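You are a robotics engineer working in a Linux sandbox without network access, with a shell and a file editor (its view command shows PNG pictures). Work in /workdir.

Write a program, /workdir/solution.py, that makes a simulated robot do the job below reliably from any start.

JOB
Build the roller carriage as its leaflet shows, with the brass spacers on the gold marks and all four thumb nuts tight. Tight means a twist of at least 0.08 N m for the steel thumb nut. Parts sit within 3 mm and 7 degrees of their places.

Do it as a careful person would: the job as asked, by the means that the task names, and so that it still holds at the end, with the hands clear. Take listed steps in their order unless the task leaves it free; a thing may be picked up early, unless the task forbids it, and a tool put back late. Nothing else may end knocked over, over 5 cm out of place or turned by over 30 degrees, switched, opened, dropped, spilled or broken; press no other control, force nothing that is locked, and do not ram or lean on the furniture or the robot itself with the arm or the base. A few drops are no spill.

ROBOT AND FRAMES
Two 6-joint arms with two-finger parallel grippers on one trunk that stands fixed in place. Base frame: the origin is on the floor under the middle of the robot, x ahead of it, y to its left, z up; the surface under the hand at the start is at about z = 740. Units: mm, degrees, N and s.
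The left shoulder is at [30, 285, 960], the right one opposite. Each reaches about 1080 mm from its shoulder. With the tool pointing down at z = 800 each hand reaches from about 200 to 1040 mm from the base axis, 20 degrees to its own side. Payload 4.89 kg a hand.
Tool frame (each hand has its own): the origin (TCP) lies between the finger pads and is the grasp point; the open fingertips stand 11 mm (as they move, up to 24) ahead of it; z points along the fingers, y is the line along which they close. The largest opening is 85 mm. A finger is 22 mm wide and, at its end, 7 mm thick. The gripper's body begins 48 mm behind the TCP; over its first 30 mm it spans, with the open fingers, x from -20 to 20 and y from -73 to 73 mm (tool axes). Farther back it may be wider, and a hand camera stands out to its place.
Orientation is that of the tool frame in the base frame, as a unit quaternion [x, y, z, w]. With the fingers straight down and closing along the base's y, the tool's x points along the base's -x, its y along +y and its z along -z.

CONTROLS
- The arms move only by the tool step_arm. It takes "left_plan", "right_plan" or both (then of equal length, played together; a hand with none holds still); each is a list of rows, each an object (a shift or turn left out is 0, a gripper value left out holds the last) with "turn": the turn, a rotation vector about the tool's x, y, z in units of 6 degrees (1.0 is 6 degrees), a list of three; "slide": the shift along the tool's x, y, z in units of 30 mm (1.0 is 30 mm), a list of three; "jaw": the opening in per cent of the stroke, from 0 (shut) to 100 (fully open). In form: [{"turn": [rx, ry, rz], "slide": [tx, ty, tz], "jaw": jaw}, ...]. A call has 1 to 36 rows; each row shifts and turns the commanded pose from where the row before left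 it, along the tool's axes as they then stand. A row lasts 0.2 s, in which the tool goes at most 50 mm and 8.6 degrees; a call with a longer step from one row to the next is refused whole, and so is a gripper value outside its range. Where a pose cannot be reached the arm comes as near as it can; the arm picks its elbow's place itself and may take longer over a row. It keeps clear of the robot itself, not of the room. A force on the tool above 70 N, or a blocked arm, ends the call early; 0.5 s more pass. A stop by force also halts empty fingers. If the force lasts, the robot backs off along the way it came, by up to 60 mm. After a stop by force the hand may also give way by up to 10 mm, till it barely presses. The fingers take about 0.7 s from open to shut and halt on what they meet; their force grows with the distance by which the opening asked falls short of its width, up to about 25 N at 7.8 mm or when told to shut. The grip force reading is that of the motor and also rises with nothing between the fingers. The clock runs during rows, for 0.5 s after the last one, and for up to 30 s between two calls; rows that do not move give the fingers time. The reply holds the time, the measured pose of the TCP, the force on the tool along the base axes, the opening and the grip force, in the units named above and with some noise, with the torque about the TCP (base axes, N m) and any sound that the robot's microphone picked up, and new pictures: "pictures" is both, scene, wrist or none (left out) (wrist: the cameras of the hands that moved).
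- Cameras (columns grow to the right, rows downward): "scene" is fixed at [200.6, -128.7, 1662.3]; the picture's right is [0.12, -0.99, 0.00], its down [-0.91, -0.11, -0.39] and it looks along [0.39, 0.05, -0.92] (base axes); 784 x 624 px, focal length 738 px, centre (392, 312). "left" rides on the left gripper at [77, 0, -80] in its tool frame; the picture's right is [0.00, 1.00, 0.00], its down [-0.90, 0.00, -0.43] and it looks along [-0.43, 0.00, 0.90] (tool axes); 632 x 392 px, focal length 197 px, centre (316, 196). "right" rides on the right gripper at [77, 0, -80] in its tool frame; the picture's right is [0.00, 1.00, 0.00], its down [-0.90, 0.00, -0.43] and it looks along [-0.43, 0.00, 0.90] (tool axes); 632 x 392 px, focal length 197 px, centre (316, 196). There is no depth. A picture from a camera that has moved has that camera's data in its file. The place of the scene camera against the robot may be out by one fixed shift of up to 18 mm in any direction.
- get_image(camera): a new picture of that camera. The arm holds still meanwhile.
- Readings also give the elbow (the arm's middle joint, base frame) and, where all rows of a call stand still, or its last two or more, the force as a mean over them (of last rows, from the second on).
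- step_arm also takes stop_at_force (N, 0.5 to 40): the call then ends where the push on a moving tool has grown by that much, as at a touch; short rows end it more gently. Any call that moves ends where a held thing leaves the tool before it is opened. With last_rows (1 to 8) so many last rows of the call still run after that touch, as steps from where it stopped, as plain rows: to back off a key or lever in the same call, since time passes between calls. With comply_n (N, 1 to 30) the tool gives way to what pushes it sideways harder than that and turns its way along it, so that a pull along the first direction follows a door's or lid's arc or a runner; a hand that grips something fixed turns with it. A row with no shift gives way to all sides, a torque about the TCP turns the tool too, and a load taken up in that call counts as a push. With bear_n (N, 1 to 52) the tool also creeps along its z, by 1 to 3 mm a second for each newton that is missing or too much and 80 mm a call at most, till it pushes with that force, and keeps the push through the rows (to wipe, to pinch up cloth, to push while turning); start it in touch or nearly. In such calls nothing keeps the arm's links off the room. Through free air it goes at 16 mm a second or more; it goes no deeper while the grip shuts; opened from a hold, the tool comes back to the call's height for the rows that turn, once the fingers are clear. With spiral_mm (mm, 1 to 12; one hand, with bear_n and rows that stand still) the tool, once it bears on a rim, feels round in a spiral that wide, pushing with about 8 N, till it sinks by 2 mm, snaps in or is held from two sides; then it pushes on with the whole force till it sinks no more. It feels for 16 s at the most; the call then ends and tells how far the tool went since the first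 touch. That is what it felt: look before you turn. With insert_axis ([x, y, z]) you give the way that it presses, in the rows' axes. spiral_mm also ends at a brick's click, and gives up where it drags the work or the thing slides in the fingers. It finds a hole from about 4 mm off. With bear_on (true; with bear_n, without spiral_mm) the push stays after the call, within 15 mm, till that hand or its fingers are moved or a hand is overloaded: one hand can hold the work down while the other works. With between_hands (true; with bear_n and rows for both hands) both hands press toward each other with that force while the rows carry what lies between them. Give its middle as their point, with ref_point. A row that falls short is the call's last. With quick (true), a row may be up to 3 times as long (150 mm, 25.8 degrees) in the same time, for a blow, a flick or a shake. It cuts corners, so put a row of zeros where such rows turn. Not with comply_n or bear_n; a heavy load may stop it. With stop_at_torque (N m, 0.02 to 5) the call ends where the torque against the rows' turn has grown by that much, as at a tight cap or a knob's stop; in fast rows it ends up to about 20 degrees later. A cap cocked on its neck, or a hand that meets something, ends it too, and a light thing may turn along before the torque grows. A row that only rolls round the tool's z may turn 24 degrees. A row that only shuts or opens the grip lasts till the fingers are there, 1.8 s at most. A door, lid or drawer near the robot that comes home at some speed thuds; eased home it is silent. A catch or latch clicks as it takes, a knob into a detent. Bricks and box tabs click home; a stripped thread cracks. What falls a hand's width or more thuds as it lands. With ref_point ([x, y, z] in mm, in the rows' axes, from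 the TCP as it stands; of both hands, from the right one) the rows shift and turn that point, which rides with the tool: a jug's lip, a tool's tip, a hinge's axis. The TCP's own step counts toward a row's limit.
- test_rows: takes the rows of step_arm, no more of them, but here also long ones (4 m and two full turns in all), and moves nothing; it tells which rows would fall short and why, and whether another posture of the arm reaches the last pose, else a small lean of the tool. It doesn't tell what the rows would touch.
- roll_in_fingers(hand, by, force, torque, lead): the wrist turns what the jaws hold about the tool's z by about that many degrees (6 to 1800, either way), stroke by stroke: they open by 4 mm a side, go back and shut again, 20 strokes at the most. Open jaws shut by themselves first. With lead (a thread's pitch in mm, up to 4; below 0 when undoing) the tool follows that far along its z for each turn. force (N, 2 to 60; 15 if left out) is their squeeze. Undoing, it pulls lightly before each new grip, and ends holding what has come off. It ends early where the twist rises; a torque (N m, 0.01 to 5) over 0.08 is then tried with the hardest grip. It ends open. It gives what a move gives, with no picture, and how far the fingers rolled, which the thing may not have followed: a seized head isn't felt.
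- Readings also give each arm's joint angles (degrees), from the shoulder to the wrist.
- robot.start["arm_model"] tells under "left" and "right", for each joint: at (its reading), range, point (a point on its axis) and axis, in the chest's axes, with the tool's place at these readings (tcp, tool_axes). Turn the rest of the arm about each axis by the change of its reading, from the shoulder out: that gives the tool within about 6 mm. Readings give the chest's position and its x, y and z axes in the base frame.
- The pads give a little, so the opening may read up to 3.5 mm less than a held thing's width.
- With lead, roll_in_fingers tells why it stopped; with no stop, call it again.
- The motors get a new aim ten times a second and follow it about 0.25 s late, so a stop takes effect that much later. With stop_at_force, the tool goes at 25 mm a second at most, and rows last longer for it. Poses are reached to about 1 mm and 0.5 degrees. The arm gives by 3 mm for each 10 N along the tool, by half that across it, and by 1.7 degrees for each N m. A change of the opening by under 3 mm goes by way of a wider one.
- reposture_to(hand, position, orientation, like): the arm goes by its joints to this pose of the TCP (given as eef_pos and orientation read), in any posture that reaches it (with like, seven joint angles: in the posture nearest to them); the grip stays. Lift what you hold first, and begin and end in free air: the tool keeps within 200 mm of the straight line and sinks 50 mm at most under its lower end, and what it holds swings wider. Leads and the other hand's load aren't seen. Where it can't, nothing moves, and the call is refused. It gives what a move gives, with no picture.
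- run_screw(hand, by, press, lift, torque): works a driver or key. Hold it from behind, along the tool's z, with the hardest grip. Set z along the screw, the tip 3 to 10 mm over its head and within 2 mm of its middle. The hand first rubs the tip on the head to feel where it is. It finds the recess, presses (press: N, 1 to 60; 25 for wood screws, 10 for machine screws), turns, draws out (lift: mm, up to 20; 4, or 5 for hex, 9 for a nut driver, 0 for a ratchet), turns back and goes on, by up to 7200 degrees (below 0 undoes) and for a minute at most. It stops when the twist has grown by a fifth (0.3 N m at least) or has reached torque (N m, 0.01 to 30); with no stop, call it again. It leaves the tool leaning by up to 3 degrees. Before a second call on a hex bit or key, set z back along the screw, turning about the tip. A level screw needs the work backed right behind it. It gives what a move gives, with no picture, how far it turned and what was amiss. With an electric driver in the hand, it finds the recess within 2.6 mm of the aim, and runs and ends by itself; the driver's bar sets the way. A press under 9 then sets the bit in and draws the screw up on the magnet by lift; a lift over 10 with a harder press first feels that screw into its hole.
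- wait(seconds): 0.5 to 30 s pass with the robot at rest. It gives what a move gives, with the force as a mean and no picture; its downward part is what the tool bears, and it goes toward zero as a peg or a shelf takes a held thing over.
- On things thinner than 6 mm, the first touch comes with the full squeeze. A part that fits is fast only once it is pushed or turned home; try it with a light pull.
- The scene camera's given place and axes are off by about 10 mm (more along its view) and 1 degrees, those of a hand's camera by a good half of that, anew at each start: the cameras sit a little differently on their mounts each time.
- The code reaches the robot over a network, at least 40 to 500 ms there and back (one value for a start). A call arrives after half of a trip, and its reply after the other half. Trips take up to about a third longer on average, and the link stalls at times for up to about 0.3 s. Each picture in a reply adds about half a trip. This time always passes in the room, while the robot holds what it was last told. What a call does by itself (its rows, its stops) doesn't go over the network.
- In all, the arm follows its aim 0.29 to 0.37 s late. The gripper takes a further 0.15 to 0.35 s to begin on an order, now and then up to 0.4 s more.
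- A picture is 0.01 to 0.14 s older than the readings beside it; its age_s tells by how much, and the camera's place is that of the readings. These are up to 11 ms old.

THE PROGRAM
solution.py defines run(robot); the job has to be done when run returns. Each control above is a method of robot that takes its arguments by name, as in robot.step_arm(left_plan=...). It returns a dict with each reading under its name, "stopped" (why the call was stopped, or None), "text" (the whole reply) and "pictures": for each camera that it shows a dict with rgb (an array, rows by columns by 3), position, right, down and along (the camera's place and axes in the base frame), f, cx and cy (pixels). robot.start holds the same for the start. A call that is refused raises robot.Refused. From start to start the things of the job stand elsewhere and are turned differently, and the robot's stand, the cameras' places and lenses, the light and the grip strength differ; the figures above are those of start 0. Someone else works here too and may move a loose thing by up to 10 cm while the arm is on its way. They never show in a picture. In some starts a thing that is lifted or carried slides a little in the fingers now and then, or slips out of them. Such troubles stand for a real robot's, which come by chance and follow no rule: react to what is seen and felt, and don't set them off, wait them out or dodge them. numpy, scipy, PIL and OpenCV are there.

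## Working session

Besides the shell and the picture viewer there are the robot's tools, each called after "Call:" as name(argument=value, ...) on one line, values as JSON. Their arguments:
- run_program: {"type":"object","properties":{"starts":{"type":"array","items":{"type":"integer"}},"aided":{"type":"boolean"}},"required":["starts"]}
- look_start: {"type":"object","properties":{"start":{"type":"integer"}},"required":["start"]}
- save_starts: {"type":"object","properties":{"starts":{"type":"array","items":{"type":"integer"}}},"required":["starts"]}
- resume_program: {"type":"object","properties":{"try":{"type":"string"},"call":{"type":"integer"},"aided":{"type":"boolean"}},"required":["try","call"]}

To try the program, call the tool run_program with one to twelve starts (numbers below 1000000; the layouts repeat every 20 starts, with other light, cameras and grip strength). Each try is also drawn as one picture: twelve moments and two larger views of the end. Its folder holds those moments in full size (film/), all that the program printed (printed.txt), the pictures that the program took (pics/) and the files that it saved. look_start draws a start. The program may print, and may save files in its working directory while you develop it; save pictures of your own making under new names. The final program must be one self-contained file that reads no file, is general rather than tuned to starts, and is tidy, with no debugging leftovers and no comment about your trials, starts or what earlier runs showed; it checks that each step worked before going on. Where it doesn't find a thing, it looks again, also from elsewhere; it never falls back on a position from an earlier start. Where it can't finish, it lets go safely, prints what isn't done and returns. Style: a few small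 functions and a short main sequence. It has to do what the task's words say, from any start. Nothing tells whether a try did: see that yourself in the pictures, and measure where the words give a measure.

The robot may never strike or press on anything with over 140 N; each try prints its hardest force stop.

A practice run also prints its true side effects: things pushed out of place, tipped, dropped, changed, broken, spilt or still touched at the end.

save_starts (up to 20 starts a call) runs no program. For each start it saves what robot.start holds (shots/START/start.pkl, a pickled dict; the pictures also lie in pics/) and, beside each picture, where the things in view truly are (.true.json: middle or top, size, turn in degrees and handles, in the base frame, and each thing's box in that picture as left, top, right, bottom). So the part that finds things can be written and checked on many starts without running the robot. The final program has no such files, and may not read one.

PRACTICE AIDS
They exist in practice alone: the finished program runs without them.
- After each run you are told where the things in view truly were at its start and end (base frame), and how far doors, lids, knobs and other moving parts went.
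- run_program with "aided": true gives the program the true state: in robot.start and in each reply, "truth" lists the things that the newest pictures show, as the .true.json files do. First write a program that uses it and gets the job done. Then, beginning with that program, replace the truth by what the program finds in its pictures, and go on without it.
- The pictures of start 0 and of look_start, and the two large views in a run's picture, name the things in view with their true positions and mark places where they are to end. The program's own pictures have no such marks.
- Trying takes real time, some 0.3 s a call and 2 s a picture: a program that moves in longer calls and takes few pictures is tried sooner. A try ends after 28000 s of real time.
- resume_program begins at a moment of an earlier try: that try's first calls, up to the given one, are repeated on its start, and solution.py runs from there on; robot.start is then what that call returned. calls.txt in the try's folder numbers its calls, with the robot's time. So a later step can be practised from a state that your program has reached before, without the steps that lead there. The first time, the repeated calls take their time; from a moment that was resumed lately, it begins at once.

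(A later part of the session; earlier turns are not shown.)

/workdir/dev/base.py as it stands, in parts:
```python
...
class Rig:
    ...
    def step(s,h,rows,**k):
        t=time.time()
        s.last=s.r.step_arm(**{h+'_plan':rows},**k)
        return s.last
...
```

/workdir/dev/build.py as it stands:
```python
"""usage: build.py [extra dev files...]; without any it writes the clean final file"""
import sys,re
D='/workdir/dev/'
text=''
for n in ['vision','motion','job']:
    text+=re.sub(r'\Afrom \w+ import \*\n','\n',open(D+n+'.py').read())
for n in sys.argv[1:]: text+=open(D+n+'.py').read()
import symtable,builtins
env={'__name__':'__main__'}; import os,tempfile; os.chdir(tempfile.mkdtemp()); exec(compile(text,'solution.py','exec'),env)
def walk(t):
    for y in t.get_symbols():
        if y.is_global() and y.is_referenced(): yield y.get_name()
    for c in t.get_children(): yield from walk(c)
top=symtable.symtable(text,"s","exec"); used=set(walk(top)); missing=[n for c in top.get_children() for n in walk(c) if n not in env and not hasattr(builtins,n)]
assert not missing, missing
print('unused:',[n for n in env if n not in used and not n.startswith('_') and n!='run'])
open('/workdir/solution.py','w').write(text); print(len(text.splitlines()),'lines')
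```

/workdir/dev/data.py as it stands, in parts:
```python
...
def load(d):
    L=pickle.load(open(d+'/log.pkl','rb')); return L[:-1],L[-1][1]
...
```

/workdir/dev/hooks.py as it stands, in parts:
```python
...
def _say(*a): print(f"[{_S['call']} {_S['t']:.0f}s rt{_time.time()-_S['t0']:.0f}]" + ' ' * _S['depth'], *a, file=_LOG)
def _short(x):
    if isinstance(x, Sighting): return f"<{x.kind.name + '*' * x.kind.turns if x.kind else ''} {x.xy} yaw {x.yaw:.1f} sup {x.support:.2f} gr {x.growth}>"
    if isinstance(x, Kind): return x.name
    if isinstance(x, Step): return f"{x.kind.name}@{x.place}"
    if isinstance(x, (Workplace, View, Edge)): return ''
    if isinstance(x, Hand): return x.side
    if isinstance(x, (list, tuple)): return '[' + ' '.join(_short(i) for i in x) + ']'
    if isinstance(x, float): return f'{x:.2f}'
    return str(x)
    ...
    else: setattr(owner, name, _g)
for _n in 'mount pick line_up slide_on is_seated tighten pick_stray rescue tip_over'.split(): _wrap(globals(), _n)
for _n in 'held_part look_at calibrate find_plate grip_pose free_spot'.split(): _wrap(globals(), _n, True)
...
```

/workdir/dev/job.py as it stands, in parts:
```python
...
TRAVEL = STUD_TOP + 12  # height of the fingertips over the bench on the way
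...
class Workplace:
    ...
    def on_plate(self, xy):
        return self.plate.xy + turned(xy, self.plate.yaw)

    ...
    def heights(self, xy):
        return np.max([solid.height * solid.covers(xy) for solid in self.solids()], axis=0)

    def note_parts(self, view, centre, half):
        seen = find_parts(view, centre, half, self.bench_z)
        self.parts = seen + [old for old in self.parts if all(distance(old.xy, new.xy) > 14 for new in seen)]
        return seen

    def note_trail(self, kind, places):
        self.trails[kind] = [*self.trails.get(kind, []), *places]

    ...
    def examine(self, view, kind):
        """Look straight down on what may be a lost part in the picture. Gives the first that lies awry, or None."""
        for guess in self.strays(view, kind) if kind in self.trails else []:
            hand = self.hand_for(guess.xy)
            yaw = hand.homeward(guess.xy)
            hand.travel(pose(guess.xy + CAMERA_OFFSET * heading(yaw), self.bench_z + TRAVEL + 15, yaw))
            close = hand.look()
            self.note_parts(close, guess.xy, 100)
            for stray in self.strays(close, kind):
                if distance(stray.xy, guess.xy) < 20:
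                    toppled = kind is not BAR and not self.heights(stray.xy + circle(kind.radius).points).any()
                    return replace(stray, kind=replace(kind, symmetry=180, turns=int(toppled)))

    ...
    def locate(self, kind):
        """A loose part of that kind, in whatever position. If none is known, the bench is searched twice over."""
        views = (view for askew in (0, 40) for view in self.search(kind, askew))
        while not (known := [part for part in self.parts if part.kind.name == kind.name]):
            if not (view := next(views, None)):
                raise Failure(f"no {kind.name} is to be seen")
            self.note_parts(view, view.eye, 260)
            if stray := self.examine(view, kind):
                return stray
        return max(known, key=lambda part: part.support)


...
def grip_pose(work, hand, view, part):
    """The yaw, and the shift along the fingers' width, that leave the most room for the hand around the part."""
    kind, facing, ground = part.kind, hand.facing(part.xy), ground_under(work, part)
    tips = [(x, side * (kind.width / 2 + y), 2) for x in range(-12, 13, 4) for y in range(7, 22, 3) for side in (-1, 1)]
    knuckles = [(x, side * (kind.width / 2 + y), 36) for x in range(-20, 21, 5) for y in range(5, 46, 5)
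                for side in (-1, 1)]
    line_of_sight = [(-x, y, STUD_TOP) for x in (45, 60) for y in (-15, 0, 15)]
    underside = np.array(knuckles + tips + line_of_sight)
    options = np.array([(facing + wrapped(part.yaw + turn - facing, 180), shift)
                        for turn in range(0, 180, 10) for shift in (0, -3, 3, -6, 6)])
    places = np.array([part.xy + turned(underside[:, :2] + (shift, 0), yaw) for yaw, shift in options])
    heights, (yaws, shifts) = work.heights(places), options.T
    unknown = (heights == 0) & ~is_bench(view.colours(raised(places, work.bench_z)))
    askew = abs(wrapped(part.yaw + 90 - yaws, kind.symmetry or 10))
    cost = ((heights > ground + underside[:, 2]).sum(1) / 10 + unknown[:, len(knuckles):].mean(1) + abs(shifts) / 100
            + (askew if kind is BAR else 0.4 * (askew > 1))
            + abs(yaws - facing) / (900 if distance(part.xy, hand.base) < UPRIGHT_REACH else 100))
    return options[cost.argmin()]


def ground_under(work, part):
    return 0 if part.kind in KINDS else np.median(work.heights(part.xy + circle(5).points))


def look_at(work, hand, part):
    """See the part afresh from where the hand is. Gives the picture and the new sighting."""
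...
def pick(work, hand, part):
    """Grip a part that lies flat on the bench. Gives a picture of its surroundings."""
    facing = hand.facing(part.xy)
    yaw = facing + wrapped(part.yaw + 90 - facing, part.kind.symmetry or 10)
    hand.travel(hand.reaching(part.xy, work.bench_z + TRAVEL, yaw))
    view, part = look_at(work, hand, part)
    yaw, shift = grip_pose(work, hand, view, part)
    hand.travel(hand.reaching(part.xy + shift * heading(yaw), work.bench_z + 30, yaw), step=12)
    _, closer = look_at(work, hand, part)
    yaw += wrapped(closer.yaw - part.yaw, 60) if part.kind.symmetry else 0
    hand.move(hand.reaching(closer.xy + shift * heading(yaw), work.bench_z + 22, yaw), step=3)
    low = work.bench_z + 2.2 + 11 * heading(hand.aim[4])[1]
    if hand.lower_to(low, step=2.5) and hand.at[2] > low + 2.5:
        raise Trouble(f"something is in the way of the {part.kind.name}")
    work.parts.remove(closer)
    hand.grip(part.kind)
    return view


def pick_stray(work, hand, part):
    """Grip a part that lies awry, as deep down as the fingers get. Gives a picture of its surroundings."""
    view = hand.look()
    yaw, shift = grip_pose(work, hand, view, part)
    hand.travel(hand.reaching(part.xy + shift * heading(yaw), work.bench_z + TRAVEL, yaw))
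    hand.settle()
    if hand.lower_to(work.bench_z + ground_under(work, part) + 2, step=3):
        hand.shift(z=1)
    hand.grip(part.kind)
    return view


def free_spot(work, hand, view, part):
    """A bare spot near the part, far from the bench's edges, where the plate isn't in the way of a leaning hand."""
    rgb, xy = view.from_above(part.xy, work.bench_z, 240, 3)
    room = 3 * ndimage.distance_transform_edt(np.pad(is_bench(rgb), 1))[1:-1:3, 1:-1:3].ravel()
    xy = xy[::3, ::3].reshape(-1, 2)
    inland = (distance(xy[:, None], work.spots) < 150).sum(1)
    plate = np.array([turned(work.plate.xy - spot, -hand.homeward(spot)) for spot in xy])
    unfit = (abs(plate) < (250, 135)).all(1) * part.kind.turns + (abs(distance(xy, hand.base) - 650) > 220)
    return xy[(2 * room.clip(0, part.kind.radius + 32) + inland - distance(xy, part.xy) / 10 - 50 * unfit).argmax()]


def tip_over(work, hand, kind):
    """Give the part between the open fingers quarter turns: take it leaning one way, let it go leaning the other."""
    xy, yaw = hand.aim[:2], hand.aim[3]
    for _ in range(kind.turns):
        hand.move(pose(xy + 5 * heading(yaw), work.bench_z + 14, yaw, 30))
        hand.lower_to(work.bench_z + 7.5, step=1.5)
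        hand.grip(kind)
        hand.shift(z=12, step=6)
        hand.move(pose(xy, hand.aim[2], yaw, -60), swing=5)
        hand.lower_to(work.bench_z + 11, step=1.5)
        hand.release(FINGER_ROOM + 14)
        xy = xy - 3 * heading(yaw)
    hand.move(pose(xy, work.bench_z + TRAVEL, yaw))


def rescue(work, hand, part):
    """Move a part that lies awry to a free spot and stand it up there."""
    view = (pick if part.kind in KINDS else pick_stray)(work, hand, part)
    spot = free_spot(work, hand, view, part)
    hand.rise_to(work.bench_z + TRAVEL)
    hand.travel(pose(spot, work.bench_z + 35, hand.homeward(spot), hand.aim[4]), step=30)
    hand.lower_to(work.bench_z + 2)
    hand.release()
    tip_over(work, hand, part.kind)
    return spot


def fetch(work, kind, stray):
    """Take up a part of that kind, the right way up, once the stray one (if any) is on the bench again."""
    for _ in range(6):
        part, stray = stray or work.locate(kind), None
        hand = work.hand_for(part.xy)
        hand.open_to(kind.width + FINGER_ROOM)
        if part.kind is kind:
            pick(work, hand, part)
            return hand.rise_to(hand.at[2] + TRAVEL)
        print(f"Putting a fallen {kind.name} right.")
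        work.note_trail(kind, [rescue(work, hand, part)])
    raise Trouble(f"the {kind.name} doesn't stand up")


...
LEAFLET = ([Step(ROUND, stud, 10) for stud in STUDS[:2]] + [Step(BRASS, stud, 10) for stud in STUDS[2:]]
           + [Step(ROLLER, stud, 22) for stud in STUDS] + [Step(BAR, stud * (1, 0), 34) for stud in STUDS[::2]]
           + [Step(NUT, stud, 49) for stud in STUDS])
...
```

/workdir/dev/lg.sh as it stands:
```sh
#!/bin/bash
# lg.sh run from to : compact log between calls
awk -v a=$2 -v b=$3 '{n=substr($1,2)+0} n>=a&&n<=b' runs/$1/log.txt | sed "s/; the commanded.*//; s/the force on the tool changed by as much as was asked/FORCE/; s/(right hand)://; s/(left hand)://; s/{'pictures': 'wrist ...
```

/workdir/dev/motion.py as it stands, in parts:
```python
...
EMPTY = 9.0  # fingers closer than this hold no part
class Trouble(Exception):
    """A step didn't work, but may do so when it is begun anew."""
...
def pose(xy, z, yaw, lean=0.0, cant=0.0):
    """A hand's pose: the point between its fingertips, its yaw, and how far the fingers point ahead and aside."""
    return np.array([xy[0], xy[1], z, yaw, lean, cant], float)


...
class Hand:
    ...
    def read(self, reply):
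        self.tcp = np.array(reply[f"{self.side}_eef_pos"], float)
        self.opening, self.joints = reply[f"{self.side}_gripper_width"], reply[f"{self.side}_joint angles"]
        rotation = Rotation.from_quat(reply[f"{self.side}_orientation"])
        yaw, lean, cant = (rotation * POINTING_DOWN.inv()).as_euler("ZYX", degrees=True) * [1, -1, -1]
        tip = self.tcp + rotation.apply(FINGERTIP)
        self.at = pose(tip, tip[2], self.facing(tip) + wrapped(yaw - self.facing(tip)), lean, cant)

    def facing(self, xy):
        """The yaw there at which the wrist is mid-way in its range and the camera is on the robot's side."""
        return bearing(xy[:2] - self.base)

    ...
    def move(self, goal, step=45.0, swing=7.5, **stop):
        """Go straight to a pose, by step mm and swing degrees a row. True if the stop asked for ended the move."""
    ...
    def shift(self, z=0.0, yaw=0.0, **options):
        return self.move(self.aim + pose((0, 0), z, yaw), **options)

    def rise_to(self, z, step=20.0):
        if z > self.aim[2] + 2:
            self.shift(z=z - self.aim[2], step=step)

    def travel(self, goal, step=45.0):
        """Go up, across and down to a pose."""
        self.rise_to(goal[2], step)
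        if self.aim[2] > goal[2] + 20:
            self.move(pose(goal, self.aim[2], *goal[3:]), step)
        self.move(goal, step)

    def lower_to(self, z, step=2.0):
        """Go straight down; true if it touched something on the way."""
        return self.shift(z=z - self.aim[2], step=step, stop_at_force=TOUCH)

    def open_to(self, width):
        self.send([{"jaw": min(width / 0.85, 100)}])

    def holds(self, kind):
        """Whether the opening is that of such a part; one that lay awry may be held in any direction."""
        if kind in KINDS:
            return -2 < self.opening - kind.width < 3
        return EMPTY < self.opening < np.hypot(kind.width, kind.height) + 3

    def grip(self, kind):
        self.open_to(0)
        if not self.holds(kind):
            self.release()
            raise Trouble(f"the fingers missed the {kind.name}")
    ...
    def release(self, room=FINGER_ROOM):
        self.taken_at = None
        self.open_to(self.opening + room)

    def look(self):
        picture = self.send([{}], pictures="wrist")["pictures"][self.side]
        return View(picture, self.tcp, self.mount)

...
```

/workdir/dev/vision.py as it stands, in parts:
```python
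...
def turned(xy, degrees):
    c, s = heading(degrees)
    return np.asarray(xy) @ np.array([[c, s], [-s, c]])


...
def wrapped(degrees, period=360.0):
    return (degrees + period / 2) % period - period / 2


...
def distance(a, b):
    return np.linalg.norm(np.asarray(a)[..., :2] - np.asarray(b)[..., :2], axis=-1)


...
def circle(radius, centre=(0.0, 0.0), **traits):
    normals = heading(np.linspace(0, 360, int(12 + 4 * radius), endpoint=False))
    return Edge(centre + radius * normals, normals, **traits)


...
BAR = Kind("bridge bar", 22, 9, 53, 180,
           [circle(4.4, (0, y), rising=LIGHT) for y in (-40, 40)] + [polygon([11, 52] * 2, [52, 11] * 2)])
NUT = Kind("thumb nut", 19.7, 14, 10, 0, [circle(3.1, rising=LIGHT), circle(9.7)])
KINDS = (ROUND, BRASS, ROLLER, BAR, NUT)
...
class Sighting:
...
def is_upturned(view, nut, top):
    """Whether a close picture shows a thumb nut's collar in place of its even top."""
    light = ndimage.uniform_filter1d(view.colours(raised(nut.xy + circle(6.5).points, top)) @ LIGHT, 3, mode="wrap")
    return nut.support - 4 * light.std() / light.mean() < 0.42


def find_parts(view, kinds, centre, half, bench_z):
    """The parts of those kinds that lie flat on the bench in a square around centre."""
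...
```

```bash
cd /workdir && python3 - <<'E'
p='dev/job.py'; s=open(p).read()
def rep(a,b):
    global s
    assert s.count(a)==1,(s.count(a),a)
    s=s.replace(a,b)
rep('''        seen = find_parts(view, centre, half, self.bench_z)
''','''        kinds = dict.fromkeys(step.kind for step in LEAFLET[len(self.mounted):])
        seen = find_parts(view, kinds, centre, half, self.bench_z)
''')
rep("return replace(stray, kind=replace(kind, symmetry=180, turns=int(toppled)))","return replace(stray, turns=int(toppled))")
rep("if part.kind.name == kind.name]","if part.kind is kind]")
rep("askew = abs(wrapped(part.yaw + 90 - yaws, kind.symmetry or 10))","askew = abs(wrapped(part.yaw + 90 - yaws, 180 if part.awry else kind.symmetry or 10))")
rep("return 0 if part.kind in KINDS else np.median(work.heights(part.xy + circle(5).points))","return np.median(work.heights(part.xy + circle(5).points)) if part.awry else 0")
rep('''"""Grip a part that lies flat on the bench. Gives a picture of its surroundings."""''','''"""Grip a part that lies flat on the bench. Gives a picture of its surroundings and the part as last seen."""''')
rep('''    _, closer = look_at(work, hand, part)
''','''    close_view, closer = look_at(work, hand, part)
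    if part.kind is NUT and is_upturned(close_view, closer, work.bench_z + NUT.height):
        closer.turns = 2
''')
rep('''    work.parts.remove(closer)
    hand.grip(part.kind)
    return view
''','''    work.parts.remove(closer)
    hand.grip(part.kind)
    return view, closer
''')
rep('''as deep down as the fingers get. Gives a picture of its surroundings."""''','''as deep down as the fingers get. Gives the same as pick."""''')
rep('''        hand.shift(z=1)
    hand.grip(part.kind)
    return view
''','''        hand.shift(z=1)
    hand.grip(part.kind, anyhow=True)
    return view, part
''')
rep(".all(1) * part.kind.turns +",".all(1) * part.turns +")
rep("def tip_over(work, hand, kind):","def tip_over(work, hand, part):")
rep("for _ in range(kind.turns):","for _ in range(part.turns):")
rep('''        hand.grip(kind)
        hand.shift(z=12''','''        hand.grip(part.kind, anyhow=True)
        hand.shift(z=12''')
rep('''def rescue(work, hand, part):
    """Move a part that lies awry to a free spot and stand it up there."""
    view = (pick if part.kind in KINDS else pick_stray)(work, hand, part)
''','''def set_right(work, hand, view, part):
    """Carry the part just gripped to a free spot and stand it up there."""
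''')
rep('''    tip_over(work, hand, part.kind)
    return spot
''','''    work.note_trail(part.kind, [spot])
    tip_over(work, hand, part)
''')
rep('''        if part.kind is kind:
            pick(work, hand, part)
            return hand.rise_to(hand.at[2] + TRAVEL)
        print(f"Putting a fallen {kind.name} right.")
        work.note_trail(kind, [rescue(work, hand, part)])
''','''        view, part = (pick_stray if part.awry else pick)(work, hand, part)
        if not (part.awry or part.turns):
            return hand.rise_to(hand.at[2] + TRAVEL)
        print(f"Putting a fallen {kind.name} right.")
        set_right(work, hand, view, part)
''')
open(p,'w').write(s)
p='dev/motion.py'; s=open(p).read()
rep('''    def holds(self, kind):
        """Whether the opening is that of such a part; one that lay awry may be held in any direction."""
        if kind in KINDS:
            return -2 < self.opening - kind.width < 3
        return EMPTY < self.opening < np.hypot(kind.width, kind.height) + 3

    def grip(self, kind):
        self.open_to(0)
        if not self.holds(kind):
''','''    def holds(self, kind, anyhow=False):
        """Whether the opening is that of such a part, held across its width or anyhow."""
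        if anyhow:
            return EMPTY < self.opening < np.hypot(kind.width, kind.height) + 3
        return -2 < self.opening - kind.width < 3

    def grip(self, kind, anyhow=False):
        self.open_to(0)
        if not self.holds(kind, anyhow):
''')
open(p,'w').write(s)
p='dev/hooks.py'; s=open(p).read()
rep("x.kind.name + '*' * x.kind.turns if x.kind else ''","x.kind.name + '*' * x.turns + '~' * x.awry if x.kind else ''")
rep("pick_stray rescue tip_over","pick_stray set_right tip_over")
open(p,'w').write(s)
E
python3 dev/build.py hooks x_notight; cat dev/x_notight.py; cat dev/x_short.py
```

```text
unused: []
1088 lines
def tighten(work, step): pass

def run(robot):
    np.set_printoptions(suppress=True, precision=2)
    h = Hand(robot, 'right'); send = h.send; f = open('log.txt', 'w', buffering=1)
    def s(rows, **o):
        r = send(rows, **o); print(r['stopped'], '|', [l for l in r['text'].split('\n') if not l.startswith(('left_', 'right_', 'chest', 'time'))], file=f); return r
    h.send = s
    for g in [pose((803, 0), 1076, 0), pose((803, 0), 916, 0), pose((500, 0), 916, 0), pose((500, 0), 1076, 0), pose((790, 0), 1076, 0), pose((500, 0), 1076, 0), pose((900, 0), 1076, 0), pose((500, 0), 1076, 0)]:
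        h.move(g); print(g, h.at - h.aim, file=f)
    g = pose((500, 0), 1076, 0)
    for i in range(2):
        r = h.send([{}])
        r = robot.reposture_to(hand='right', position=[500, 0, 1100], orientation=[0, 1, 0, 0], like=r['right_joint angles']); print(r['text'], list(r) if i else '', file=f); h.read(r); h.aim = g
    for g in [pose((703, 0), 916, 0), pose((400, 0), 916, 0)]:
        h.move(g); print(g, h.at - h.aim, file=f)
```

```bash
cd /workdir && cat > dev/x_stage.py <<'E'

# practice only: lay parts down gently in awkward places, then let the program find them
_PLANS = [
    {0: ((0, 0), 0), 1: ((-72, 10), 1), 2: ((20, 22), 0), 3: ((0, -10), 1), 4: ((0, 0), 0), 6: ((62, 0), 0), 8: ((0, 0), 0), 10: (None, 2), 11: ((0, 5), 0), 12: (None, 1), 13: ((34, 5), 0)},
    {0: (None, 1), 1: ((-20, 45), 1), 2: (None, 1), 3: ((68, 30), 0), 5: ((0, 40), 0), 7: ((34, 0), 0), 9: ((80, 0), 0), 10: ((0, 74), 1), 11: ((0, 45), 2), 12: ((-70, 0), 0), 13: ((0, -10), 1)}]
_line_up = line_up
def line_up(work, hand, step):
    plan = _S.setdefault('plan', _PLANS[_WHICH(work)])
    if len(work.mounted) not in plan: return _line_up(work, hand, step)
    place, turns = plan.pop(len(work.mounted)); start = hand.taken_at[:2]
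    _say('STAGE', step.kind.name, place, turns); print('STAGE', _S['call'], step.kind.name, place, turns)
    part = Sighting(start, 0, 0, None, step.kind, turns=turns)
    if turns:
        set_right(work, hand, hand.look(), part); work.trails[step.kind].pop()
        if not work.trails[step.kind]: del work.trails[step.kind]
        if place is not None:
            hand.look(); t = min((t for t in _S['truth'] if step.kind.name in t['name']), key=lambda t: distance(t['centre'], hand.at))
            hand.open_to(step.kind.width + 16)
            hand.move(pose(t['centre'], hand.aim[2], hand.aim[3])); hand.lower_to(work.bench_z + 2, step=3); hand.grip(step.kind, True); hand.rise_to(work.bench_z + TRAVEL)
    if place is not None:
        xy = work.on_plate(np.array(place, float))
        yaws = work.plate.yaw + (np.array([90]) if step.kind is BAR else np.arange(0, 180, 15)) + (90 if step.kind is BAR else 0)
        pts = np.array([(x, s * (step.kind.width / 2 + y)) for x in range(-14, 15, 4) for y in range(0, 16, 3) for s in (-1, 1)])
        yaw = min(yaws, key=lambda y: work.heights(xy + turned(pts, y)).sum())
        if step.kind is BAR: yaw = work.plate.yaw + 90
        hand.travel(pose(xy, work.bench_z + TRAVEL, hand.facing(xy) + wrapped(yaw - hand.facing(xy), 180)), step=30)
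        hand.lower_to(work.bench_z + 2, step=3); hand.shift(z=1); hand.release(8); hand.rise_to(work.bench_z + TRAVEL)
    hand.open_to(0); hand.look()
    hand.lost_along = np.linspace(start, hand.at[:2], 12)
    _say('STAGED'); raise Trouble('staged')
_insist = insist
def insist(action, work, step, tries):
    try: _insist(action, work, step, 5)
    except Failure as e: print('FAILURE', _S['call'], e)
E
echo "_WHICH = lambda work: int(work.plate.xy[0] > XX)" >/dev/null
python3 - <<'E'
import json,glob
for s in range(20):
    for f in glob.glob(f'/workdir/shots/{s}/pics/*scene*.true.json'):
        T=json.load(open(f)); T=T if isinstance(T,list) else T.get('things',T)
        print(s,[(t['centre'],t.get('yaw')) for t in T if 'plate' in t['name']])
E
```

```text
0 [([487.0, 5.0, 770.0], 64.0)]
1 [([610.0, 7.0, 770.0], -60.0)]
2 [([630.0, 73.0, 770.0], -142.0)]
3 [([564.0, 65.0, 770.0], -53.0)]
4 [([690.0, -38.0, 770.0], 146.0)]
5 [([755.0, -6.0, 770.0], 80.0)]
6 [([632.0, -19.0, 770.0], -27.0)]
7 [([628.0, 17.0, 770.0], -35.0)]
8 [([565.0, 145.0, 770.0], 43.0)]
9 [([670.0, -39.0, 770.0], -8.0)]
10 [([586.0, 6.0, 770.0], 158.0)]
11 [([662.0, 15.0, 770.0], -46.0)]
12 [([575.0, -82.0, 770.0], -111.0)]
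13 [([323.0, 33.0, 770.0], -10.0)]
14 [([567.0, -50.0, 770.0], 127.0)]
15 [([446.0, 59.0, 770.0], -50.0)]
16 [([527.0, 74.0, 770.0], -45.0)]
17 [([688.0, 61.0, 770.0], -147.0)]
18 [([643.0, 32.0, 770.0], -51.0)]
19 [([579.0, 1.0, 770.0], 131.0)]
```

```bash
cd /workdir && echo "_WHICH = lambda work: int(work.plate.xy[0] > 550)" >> dev/x_stage.py && python3 dev/build.py hooks x_notight x_stage
```

```text
unused: []
1123 lines
```

Call:
run_program(starts=[0,1], aided=true)

```text
start 0: the program ran to its end; ended at 2106 s after 1032 calls; force stops 0; side effects: none; picture: runs/019_start0/film.png
truly, at the start (base frame, mm): black carriage plate middle [487.0, 5.0, 770.0], turned 64.0 degrees; round spacer middle [577.0, -165.0, 746.0], turned -1.0 degrees; white guide roller middle [401.0, -81.0, 746.0], turned 119.0 degrees; round spacer middle [429.0, -122.0, 746.0], turned -29.0 degrees; white guide roller middle [493.0, 203.0, 746.0], turned 46.0 degrees; brass spacer middle [660.0, -130.0, 746.0], turned -65.0 degrees; white guide roller middle [448.0, -169.0, 746.0], turned -48.0 degrees; brass spacer middle [682.0, -76.0, 746.0], turned -21.0 degrees; white guide roller middle [731.0, -139.0, 746.0], turned 89.0 degrees; orange bridge bar middle [542.0, -99.0, 744.0], turned 141.0 degrees; orange bridge bar middle [633.0, -266.0, 744.0], turned -22.0 degrees; steel thumb nut middle [759.0, -48.0, 747.0], turned -65.0 degrees; steel thumb nut middle [609.0, 37.0, 747.0], turned -168.0 degrees; steel thumb nut middle [565.0, 74.0, 747.0], turned -83.0 degrees; steel thumb nut middle [512.0, -206.0, 747.0], turned -30.0 degrees; flat spares box inner wall middle [720.0, -296.0, 741.0], turned to 0.0 degrees (shut 90.0, open 0.0)
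truly, at the end (base frame, mm): black carriage plate middle [486.0, 5.0, 770.0], turned 65.0 degrees; white guide roller middle [435.0, -9.0, 768.0], turned -126.0 degrees; white guide roller middle [536.0, 19.0, 768.0], turned -105.0 degrees; white guide roller middle [507.0, -43.0, 768.0], turned -103.0 degrees; white guide roller middle [515.0, 66.0, 752.0], turned 137.0 degrees; orange bridge bar middle [471.0, -26.0, 778.0], turned 65.0 degrees; orange bridge bar middle [500.0, 36.0, 775.0], turned 65.0 degrees; steel thumb nut middle [536.0, 19.0, 796.0], turned -74.0 degrees; steel thumb nut middle [464.0, 53.0, 796.0], turned 139.0 degrees; steel thumb nut middle [435.0, -9.0, 796.0], turned 20.0 degrees; steel thumb nut middle [508.0, -43.0, 796.0], turned -85.0 degrees
truly, parts that move: flat spares box inner wall turns from 90 (shut) to 0 (open) degrees: 0 at the start, 0 to 0 on the way, 0 at the end; flat spares box left front ear turns from 90 (shut) to 0 (open) degrees: -0 at the start, -0 to -0 on the way, -0 at the end; flat spares box right front ear turns from 90 (shut) to 0 (open) degrees: -0 at the start, -0 to -0 on the way, -0 at the end
STAGE 41 round spacer (0, 0) 0
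Trying again: staged.
Putting a fallen round spacer right.
Trying again: the part has slipped out of the fingers.
Trying again: stopped in row 1 (right hand): the held thing left the tool; the commanded pose is now the measured one.
STAGE 114 round spacer (-72, 10) 1
Trying again: staged.
STAGE 180 brass spacer (20, 22) 0
Trying again: the part has slipped out of the fingers.
Putting a fallen brass spacer right.
STAGE 228 brass spacer (0, -10) 1
Trying again: staged.
Putting a fallen brass spacer right.
STAGE 303 guide roller (0, 0) 0
Trying again: staged.
Putting a fallen guide roller right.
STAGE 373 guide roller (62, 0) 0
Trying again: staged.
Trying again: the guide roller isn't as it was seen before.
Trying again: the guide roller isn't as it was seen before.
Trying again: the guide roller isn't as it was seen before.
Trying again: the guide roller isn't as it was seen before.
Trying again: the guide roller isn't as it was seen before.
FAILURE 450 5 tries with the guide roller were in vain
STAGE 460 bridge bar (0, 0) 0
Trying again: staged.
Putting a fallen bridge bar right.
STAGE 536 thumb nut None 2
Trying again: staged.
STAGE 589 thumb nut (0, 5) 0
Trying again: staged.
Putting a fallen thumb nut right.
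Putting a fallen thumb nut right.
Trying again: the part has slipped out of the fingers.
STAGE 667 thumb nut None 1
Trying again: staged.
Putting a fallen thumb nut right.
Putting a fallen thumb nut right.
Putting a fallen thumb nut right.
STAGE 797 thumb nut (34, 5) 0
Trying again: staged.
Trying again: the thumb nut isn't as it was seen before.
Trying again: the thumb nut isn't as it was seen before.
Trying again: the thumb nut isn't as it was seen before.
Putting a fallen thumb nut right.
calls 1032 rt 2159

start 1: the program ran to its end; ended at 2329 s after 1077 calls; force stops 0; side effects: none; picture: runs/019_start1/film.png
truly, at the start (base frame, mm): black carriage plate middle [610.0, 7.0, 770.0], turned -60.0 degrees; round spacer middle [520.0, -185.0, 746.0], turned -1.0 degrees; white guide roller middle [410.0, -164.0, 746.0], turned 90.0 degrees; round spacer middle [451.0, 83.0, 746.0], turned -25.0 degrees; white guide roller middle [310.0, -46.0, 746.0], turned 16.0 degrees; brass spacer middle [502.0, 57.0, 746.0], turned 93.0 degrees; white guide roller middle [579.0, -277.0, 746.0], turned -74.0 degrees; brass spacer middle [677.0, -105.0, 746.0], turned 164.0 degrees; white guide roller middle [518.0, -80.0, 746.0], turned -117.0 degrees; orange bridge bar middle [363.0, 35.0, 744.0], turned -133.0 degrees; orange bridge bar middle [728.0, -113.0, 744.0], turned 138.0 degrees; steel thumb nut middle [281.0, -1.0, 747.0], turned -110.0 degrees; steel thumb nut middle [532.0, 127.0, 747.0], turned 119.0 degrees; steel thumb nut middle [550.0, -144.0, 747.0], turned 121.0 degrees; steel thumb nut middle [788.0, -158.0, 747.0], turned 61.0 degrees; roller carriage leaflet middle [787.0, 177.0, 873.0], turned -29.0 degrees
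truly, at the end (base frame, mm): black carriage plate middle [610.0, 7.0, 770.0], turned -60.0 degrees; round spacer middle [628.0, 56.0, 756.0], turned 60.0 degrees; white guide roller middle [628.0, 56.0, 768.0], turned 140.0 degrees; white guide roller middle [559.0, 16.0, 768.0], turned 45.0 degrees; brass spacer middle [593.0, -42.0, 756.0], turned -30.0 degrees; white guide roller middle [662.0, -2.0, 768.0], turned -156.0 degrees; brass spacer middle [662.0, -2.0, 756.0], turned 179.0 degrees; white guide roller middle [592.0, -42.0, 768.0], turned 143.0 degrees; orange bridge bar middle [593.0, 37.0, 778.0], turned 120.0 degrees; orange bridge bar middle [651.0, -62.0, 744.0], turned 120.0 degrees; steel thumb nut middle [559.0, 16.0, 796.0], turned -49.0 degrees; steel thumb nut middle [662.0, -3.0, 796.0], turned -137.0 degrees; steel thumb nut middle [628.0, 56.0, 796.0], turned 122.0 degrees; steel thumb nut middle [593.0, -43.0, 796.0], turned 94.0 degrees
truly, parts that move: flat spares box inner wall turns from 90 (shut) to 0 (open) degrees: 0 at the start, 0 to 0 on the way, 0 at the end; flat spares box left front ear turns from 90 (shut) to 0 (open) degrees: -0 at the start, -0 to -0 on the way, -0 at the end; flat spares box right front ear turns from 90 (shut) to 0 (open) degrees: -0 at the start, -0 to -0 on the way, -0 at the end
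STAGE 41 round spacer None 1
Trying again: staged.
Putting a fallen round spacer right.
STAGE 116 round spacer (-20, 45) 1
Trying again: staged.
Putting a fallen round spacer right.
STAGE 262 brass spacer None 1
Trying again: staged.
Putting a fallen brass spacer right.
STAGE 343 brass spacer (68, 30) 0
Trying again: staged.
Putting a fallen brass spacer right.
Putting a fallen brass spacer right.
Trying again: the part has slipped out of the fingers.
Putting a fallen brass spacer right.
STAGE 475 guide roller (0, 40) 0
Trying again: staged.
Putting a fallen guide roller right.
STAGE 544 guide roller (34, 0) 0
Trying again: staged.
Putting a fallen guide roller right.
STAGE 621 bridge bar (80, 0) 0
Trying again: staged.
Trying again: something is in the way of the bridge bar.
Trying again: something is in the way of the bridge bar.
Trying again: something is in the way of the bridge bar.
Trying again: something is in the way of the bridge bar.
FAILURE 669 5 tries with the bridge bar were in vain
STAGE 680 thumb nut (0, 74) 1
Trying again: staged.
Putting a fallen thumb nut right.
STAGE 758 thumb nut (0, 45) 2
Trying again: the fingers missed the thumb nut.
Putting a fallen thumb nut right.
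STAGE 849 thumb nut (-70, 0) 0
Trying again: staged.
Putting a fallen thumb nut right.
Trying again: the part has slipped out of the fingers.
Putting a fallen thumb nut right.
STAGE 953 thumb nut (0, -10) 1
Trying again: staged.
Putting a fallen thumb nut right.
Putting a fallen thumb nut right.
Trying again: the part has slipped out of the fingers.
Putting a fallen thumb nut right.
calls 1077 rt 2329
```

```bash
cd /workdir; dev/lg.sh 019_start0 44 113 170 | grep -v "settle" | head -120
```

```text
[44 84s rt103] . r 1r at [485.93 4.72 752.8 64.27 -0.04 -0.16] F [-0.4, 0, 1] Mz 0.02 w 16.0 g 24.5 j7 -32.3 
[44 84s rt103] T [('space', [486, 4, 757], -6, 0)]
[45 85s rt105] . r jaw24 at [486.03 4.72 752.9 64.27 -0.04 -0.16] F [-0.4, -0.2, -0.8] Mz 0.04 w 23.9 g 0.0 j7 -32.3 
[46 86s rt106] . r 3r at [484.63 4.22 812.2 64.27 -0.04 -0.16] F [1.4, 0.2, 0.1] Mz 0.0 w 23.9 g 0.1 j7 -32.3 
[47 88s rt108] . r jaw0 at [484.63 4.32 812.3 64.27 -0.04 -0.16] F [0.8, -0.1, 0.1] Mz -0.01 w 0.2 g 19.8 j7 -32.3 
[48 89s rt110] . r 1r PIC at [484.63 4.32 812.3 64.27 -0.04 -0.16] F [1, -0.3, 0.6] Mz 0.03 w 0.2 g 19.7 j7 -32.3 
[48 89s rt110] T [('space', [486, 4, 756], -8, 0)]
[48 89s rt110] STAGED
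[48 89s rt110] ! mount Trouble('staged')
[48 89s rt110] > mount [ round spacer@[-34. -40.]]
[49 90s rt111] . r 2r at [485.47 3.54 900.9 64.27 0.06 -0.1 ] F [-0.1, -0.4, 0.9] Mz 0.0 w 0.2 g 19.8 j7 -32.4 
[50 93s rt114] . r 9r at [558.75 3.75 899.9 -0.11 0.11 -0.11] F [-1.3, 0.2, 0] Mz 0.0 w 0.2 g 20.1 j7 28.6 
[51 94s rt115] . r 1r PIC at [558.3 3.95 899.9 0. -0. -0.11] F [0.1, -0.1, 0.2] Mz 0.0 w 0.2 g 19.8 j7 28.5 
[51 94s rt115] T [('plate', [487, 5, 770], 64, 0)]
[51 94s rt116] < find_plate < [486.7 5.04] yaw 64.5 sup 0.90 gr [-0.06]> 
[51 94s rt116] < strays [<round spacer~ [485.99 4.14] yaw 90.5 sup 0.00 gr [14.96 15.52]>] 
[52 98s rt120] . r 13r at [485.37 -73.63 900.8 -90.16 -0.16 -0.16] F [-0.4, 0.4, 0.7] Mz -0.01 w 0.2 g 20.6 j7 115.2 
[53 99s rt121] . r 2r at [485. -71.23 826.9 -90.08 -0.16 0. ] F [0.9, -0.6, -0.3] Mz -0.01 w 0.2 g 20.0 j7 115.3 
[54 100s rt123] . r 1r PIC at [485. -71.63 827. -90.08 -0.16 0. ] F [-0.1, 0.3, -0.5] Mz -0.02 w 0.2 g 20.0 j7 115.3 
[54 100s rt123] T [('plate', [487, 5, 770], 64, 0)]
[54 100s rt124] < strays [<round spacer~ [485.08 4.44] yaw 90.5 sup 0.00 gr [16.1 16.65]>] 
[54 100s rt124] < examine <round spacer~ [485.08 4.44] yaw 90.5 sup 0.00 gr [16.1 16.65]> 
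[55 102s rt126] . r jaw32 at [485. -71.53 827. -90.08 -0.16 0. ] F [0.1, -0.1, 0.1] Mz -0.01 w 32.3 g 0.1 j7 115.3 
[55 102s rt126] > pick_stray [ right <round spacer~ [485.08 4.44] yaw 90.5 sup 0.00 gr [16.1 16.65]>]
[56 103s rt128] . r 1r PIC at [485. -71.53 827. -90.08 -0.16 0. ] F [-0.4, -0.3, 0.1] Mz -0.01 w 32.3 g 0.0 j7 115.3 
[56 103s rt128] T [('plate', [487, 5, 770], 64, 0)]
[56 103s rt128] < grip_pose [0.46 0. ] 
[57 107s rt131] . r 13r at [484.55 3.75 811.3 0.57 -0.12 0.11] F [0, 0, 1.2] Mz 0.0 w 32.3 g 0.0 j7 31.4 
[59 113s rt136] . r 21r {force': 5.0} at [485.15 4.85 750.9 0.46 -0.12 0.11] F [0.2, -1, -1] Mz 0.0 w 32.3 g 0.1 j7 31.6 
[60 114s rt138] . r jaw0 at [485.15 4.85 750.8 0.46 -0.12 0.11] F [0, -0.6, 0.1] Mz 0.03 w 15.7 g 24.6 j7 31.6 
[60 114s rt138] < pick_stray [ <round spacer~ [485.08 4.44] yaw 90.5 sup 0.00 gr [16.1 16.65]>] 
[60 114s rt138] > set_right [ right <round spacer~ [485.08 4.44] yaw 90.5 sup 0.00 gr [16.1 16.65]>]
[60 114s rt138] < free_spot [632.08 -19.56] 
[61 116s rt140] . r 4r at [484.55 4.55 810.5 0.46 -0.12 0.11] F [-0.8, -0.8, -0.2] Mz 0.03 w 15.7 g 25.0 j7 31.6 
[61 116s rt140] T [('space', [485, 5, 816], -8, 0)]
[62 120s rt145] . r 14r at [631.93 -20.16 810.9 -99.82 0.18 0.15] F [0.9, -0.3, 0.6] Mz 0.02 w 15.7 g 24.4 j7 123.8 
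[62 120s rt145] T [('space', [632, -21, 816], -109, 0)]
[63 121s rt147] . r 2r at [631.63 -19.06 772.6 -99.82 0.18 0.15] F [-0.3, 0.5, -0.4] Mz 0.02 w 15.7 g 24.7 j7 123.9 
[63 121s rt147] T [('space', [632, -20, 778], -109, 0)]
[64 125s rt151] . r 17r {force': 5.0} at [632.13 -19.96 741.7 -99.82 0.18 0.15] F [1.1, 0.3, -0.6] Mz 0.01 w 15.7 g 24.6 j7 123.9 
[64 125s rt151] T [('space', [632, -21, 747], -109, 0)]
[65 126s rt152] . r jaw32 at [632.13 -19.96 741.7 -99.82 0.18 0.15] F [0.9, -0.9, 0.5] Mz 0.0 w 32.1 g 0.0 j7 123.9 
[65 126s rt152] > tip_over [ right <round spacer~ [485.08 4.44] yaw 90.5 sup 0.00 gr [16.1 16.65]>]
[66 128s rt154] . r 2r at [632.66 -20.03 812.8 -99.82 0.09 0.07] F [-0.7, 0.8, -0.1] Mz 0.0 w 32.1 g 0.0 j7 123.8 
[66 128s rt154] > locate [ round spacer]
[66 128s rt154] < locate <round spacer [ 576.26 -165.03] yaw -0.0 sup 0.83 gr [0.18 0.02]> 
[67 129s rt155] . r jaw32 at [632.53 -19.96 813. -99.82 0.18 0.15] F [-0.5, 0.1, 0.5] Mz 0.02 w 32.1 g 0.0 j7 123.8 
[67 129s rt155] > pick [ right <round spacer [ 576.26 -165.03] yaw -0.0 sup 0.83 gr [0.18 0.02]>]
[68 133s rt157] . r 18r at [ 576.56 -164.73 812.1 29.91 0.08 0.14] F [-0.8, -0.3, 0.6] Mz 0.02 w 32.1 g 0.0 j7 -17.0 
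[69 134s rt159] . r 1r PIC at [ 576.56 -164.73 811.9 29.91 0.08 0.14] F [-0.5, 0.4, -0.1] Mz 0.01 w 32.1 g 0.1 j7 -16.9 
[69 134s rt159] T [('space', [577, -165, 746], -1, 0)]
[69 134s rt160] < look_at [ <round spacer [ 576.66 -165.25] yaw -0.0 sup 0.90 gr [0.11 0.06]>] 
[69 134s rt160] < grip_pose [30. 0.] 
[70 136s rt162] . r 1r at [ 576.56 -165.63 811.9 29.91 0.08 0.14] F [-0.1, 0.3, 0.6] Mz 0.03 w 32.1 g 0.1 j7 -17.0 
[71 138s rt163] . r 4r at [ 576.51 -164.75 769.2 29.91 -0.03 0.11] F [0.6, 0.1, 0.2] Mz 0.0 w 31.7 g 0.1 j7 -16.9 
[72 139s rt164] . r 1r PIC at [ 576.46 -164.73 769.4 29.91 0.08 0.14] F [-0.7, -0.2, -0.4] Mz 0.02 w 31.7 g 0.0 j7 -16.9 
[72 139s rt164] T [('space', [577, -165, 746], -1, 0)]
[72 139s rt165] < look_at [ <round spacer [ 576.53 -165.43] yaw -0.0 sup 0.85 gr [0.07 0.06]>] 
[73 142s rt166] . r 3r at [ 576.21 -164.55 761.5 29.91 -0.03 0.11] F [0.2, 0, 0] Mz 0.02 w 31.7 g 0.0 j7 -16.9 
[74 144s rt169] . r 8r {force': 5.0} at [ 575.36 -164.63 742.5 29.91 0.08 0.14] F [0.5, 0, -0.5] Mz 0.01 w 31.9 g 0.1 j7 -16.9 
[75 145s rt170] . r jaw0 at [ 575.36 -164.63 742.5 29.91 0.08 0.14] F [-0.1, -0.4, 0.4] Mz -0.06 w 15.9 g 25.0 j7 -16.9 
[75 145s rt170] < pick [ <round spacer [ 576.53 -165.43] yaw -0.0 sup 0.85 gr [0.07 0.06]>] 
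[76 147s rt171] . r 4r at [ 577.06 -165.23 813.6 29.91 0.08 0.14] F [-0.2, -0.1, 0] Mz 0.01 w 0.0 g 20.1 j7 -17.0 
[76 147s rt171] ! mount Trouble('the part has slipped out of the fingers')
[76 147s rt171] > mount [ round spacer@[-34. -40.]]
[77 148s rt172] . r 2r at [ 578.07 -165.56 813.6 29.8 -0.14 0.08] F [0.8, -0.4, -1.3] Mz 0.02 w 0.0 g 20.3 j7 -17.0 row 1 the held thing left the tool
[77 148s rt172] ! mount Trouble('stopped in row 1 the held thing left the tool
[77 148s rt172] > mount [ round spacer@[-34. -40.]]
[77 148s rt172] > locate [ round spacer]
[78 149s rt173] . r 2r at [ 577.06 -165.63 878. 29.91 0.08 0.14] F [-0.6, -0.6, -0.1] Mz 0.0 w 0.0 g 20.3 j7 -17.1 
[79 150s rt174] . r 4r at [438.74 -81.08 874.16 41.63 8.44 0.39] F [0.8, -0.2, -0.3] Mz -0.03 w 0.0 g 20.3 j7 -16.0 
[80 152s rt177] . r 1r PIC at [439.14 -81.27 874.15 41.61 8.27 0.2 ] F [-0.4, -0.2, 0.7] Mz 0.0 w 0.0 g 19.8 j7 -16.1 
[80 152s rt177] T [('plate', [487, 5, 770], 64, 0)]
[80 152s rt181] < strays [] 
[80 152s rt181] < locate <round spacer [ 576.64 -164.81] yaw 0.0 sup 0.88 gr [0.06 0.1 ]> 
[81 157s rt185] . r jaw32 at [439.13 -81.26 874.15 42.08 8.27 0.23] F [0.5, -0.1, -0.7] Mz 0.01 w 31.9 g 0.1 j7 -16.6 
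[81 157s rt185] > pick [ right <round spacer [ 576.64 -164.81] yaw 0.0 sup 0.88 gr [0.06 0.1 ]>]
[82 159s rt187] . r 4r at [ 575.59 -163.78 874.1 30.16 0.22 0.06] F [-0.9, -0.4, 0.2] Mz -0.01 w 31.9 g 0.0 j7 -17.2 
[83 160s rt189] . r 2r at [ 575.75 -163.51 812. 30.13 0.3 0.2 ] F [0, -0.2, -0.1] Mz 0.01 w 31.9 g 0.0 j7 -17.1 
[84 161s rt190] . r 1r PIC at [ 575.35 -163.61 811.5 30.13 0.3 0.2 ] F [-0.1, 0.1, -0.3] Mz -0.05 w 31.9 g 0.0 j7 -17.1 
[84 161s rt190] T [('space', [577, -165, 746], -13, 0)]
[84 161s rt192] < look_at [ <round spacer [ 577.03 -164.94] yaw 0.0 sup 0.91 gr [0.07 0.15]>] 
[84 161s rt192] < grip_pose [30. 0.] 
[85 163s rt194] . r 1r at [ 576.25 -163.51 811.5 30.13 0.3 0.2 ] F [-0.5, -0.4, -0.3] Mz 0.0 w 31.9 g 0.2 j7 -17.1 
[86 165s rt195] . r 4r at [ 576.35 -164.91 770. 30.13 0.3 0.2 ] F [0.3, 0.2, -0.1] Mz -0.05 w 31.9 g 0.0 j7 -17.3 
[87 166s rt197] . r 1r PIC at [ 576.05 -164.81 770.2 30.13 0.3 0.2 ] F [0.5, -0.2, -0.2] Mz -0.01 w 31.9 g 0.1 j7 -17.3 
[87 166s rt197] T [('space', [577, -165, 746], -13, 0)]
[87 166s rt198] < look_at [ <round spacer [ 577.18 -164.97] yaw -0.0 sup 0.81 gr [0.2 0.1]>] 
[88 168s rt200] . r 3r at [ 577.05 -164.51 762.2 30.13 0.3 0.2 ] F [-0.8, 0.5, 1.1] Mz 0.0 w 31.9 g 0.1 j7 -17.3 
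[89 171s rt202] . r 8r {force': 5.0} at [ 577.35 -165.51 742.1 30.13 0.3 0.2 ] F [-0.4, 0, 0.3] Mz -0.01 w 31.9 g 0.0 j7 -17.3 
[90 172s rt204] . r jaw0 at [ 577.25 -165.51 742.1 30.13 0.3 0.2 ] F [0.6, -0.6, -0.7] Mz 0.0 w 15.8 g 24.8 j7 -17.3 
[90 172s rt204] < pick [ <round spacer [ 577.18 -164.97] yaw -0.0 sup 0.81 gr [0.2 0.1]>] 
[91 174s rt207] . r 4r at [ 575.05 -164.81 815.1 30.13 0.3 0.2 ] F [0.2, 0.1, 0.9] Mz 0.02 w 15.8 g 24.7 j7 -17.2 
[91 174s rt207] T [('space', [575, -165, 819], -13, 0)]
[91 174s rt207] > line_up [ right round spacer@[-34. -40.]]
[92 176s rt210] . r 8r at [507.6 -41.87 814.2 -25.18 0.2 -0.16] F [-0.5, -0.1, -0.3] Mz 0.02 w 15.8 g 25.1 j7 52.2 
[92 176s rt210] T [('space', [508, -42, 818], -69, 1)]
[94 178s rt213] . r 1r PIC at [507.81 -42.88 814.4 -25.65 -0.22 0.05] F [0.6, -0.3, 0] Mz -0.02 w 15.8 g 25.0 j7 52.5 
[94 178s rt213] T [('space', [508, -43, 818], -69, 0)]
[94 178s rt213] < check_plate < [486.78 4.87] yaw 64.4 sup 0.89 gr [0.]>
[94 178s rt213] < held_part < [508.18 -42.78] yaw -0.0 sup 0.69 gr [ 0.15 -0.18]> 
[95 180s rt215] . r 3r at [507.81 -43.78 809.9 -25.65 -0.22 0.05] F [0.2, 0.2, 1] Mz 0.03 w 15.8 g 25.1 j7 52.4 
[95 180s rt215] T [('space', [508, -44, 814], -69, 0)]
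[95 180s rt215] > slide_on [right round spacer@[-34. -40.]]
[96 186s rt223] . r 27r {force': 5.0} at [508.01 -43.08 752.1 -25.65 -0.22 0.05] F [0.5, 0.4, 0.6] Mz 0.03 w 15.8 g 24.7 j7 52.5 row 27 FORCE
[96 186s rt223] T [('space', [508, -43, 756], -69, 0)]
[96 186s rt223] < slide_on True 
[97 188s rt224] . r jaw26 at [508.01 -43.08 752.1 -25.65 -0.22 0.05] F [0, 0.4, 0.2] Mz -0.01 w 25.8 g 0.1 j7 52.5 
[98 189s rt225] . r 5r at [507.61 -42.98 812.2 -25.65 -0.22 0.05] F [-1.3, 0.1, -0.6] Mz 0.01 w 25.8 g 0.0 j7 52.5 
[98 189s rt225] > mount [ round spacer@[-34. 40.]]
[98 189s rt225] > locate [ round spacer]
[99 190s rt227] . r 2r at [508.42 -44.23 876.1 -25.65 -0.25 -0.06] F [-0.9, -0.3, -0.2] Mz -0.01 w 25.8 g 0.1 j7 52.4 
[100 193s rt229] . r 10r at [439.47 -80.33 877.04 41.69 8.03 -0.13] F [-0.1, -0.8, 0.3] Mz -0.01 w 25.8 g 0.1 j7 -16.3 
[101 194s rt230] . r 1r PIC at [439.67 -80.03 877.14 41.59 8.03 -0.14] F [0.3, -0.3, -0.2] Mz 0.03 w 25.8 g 0.1 j7 -16.1 
[101 194s rt230] T [('plate', [487, 5, 770], 64, 0)]
[101 194s rt233] < strays [] 
[102 200s rt237] . r 5r at [641.07 2.47 875.42 35.75 7.8 0.11] F [-0.2, 0.1, -0.1] Mz 0.01 w 25.8 g 0.1 j7 -11.0 
[103 201s rt239] . r 1r PIC at [640.66 2.6 875.53 35.76 8.02 0.18] F [0.7, -0.6, -0.2] Mz 0.02 w 25.8 g 0.1 j7 -11.0 
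[103 201s rt239] T [('plate', [487, 5, 770], 64, 0)]
[103 201s rt243] < strays [] 
```

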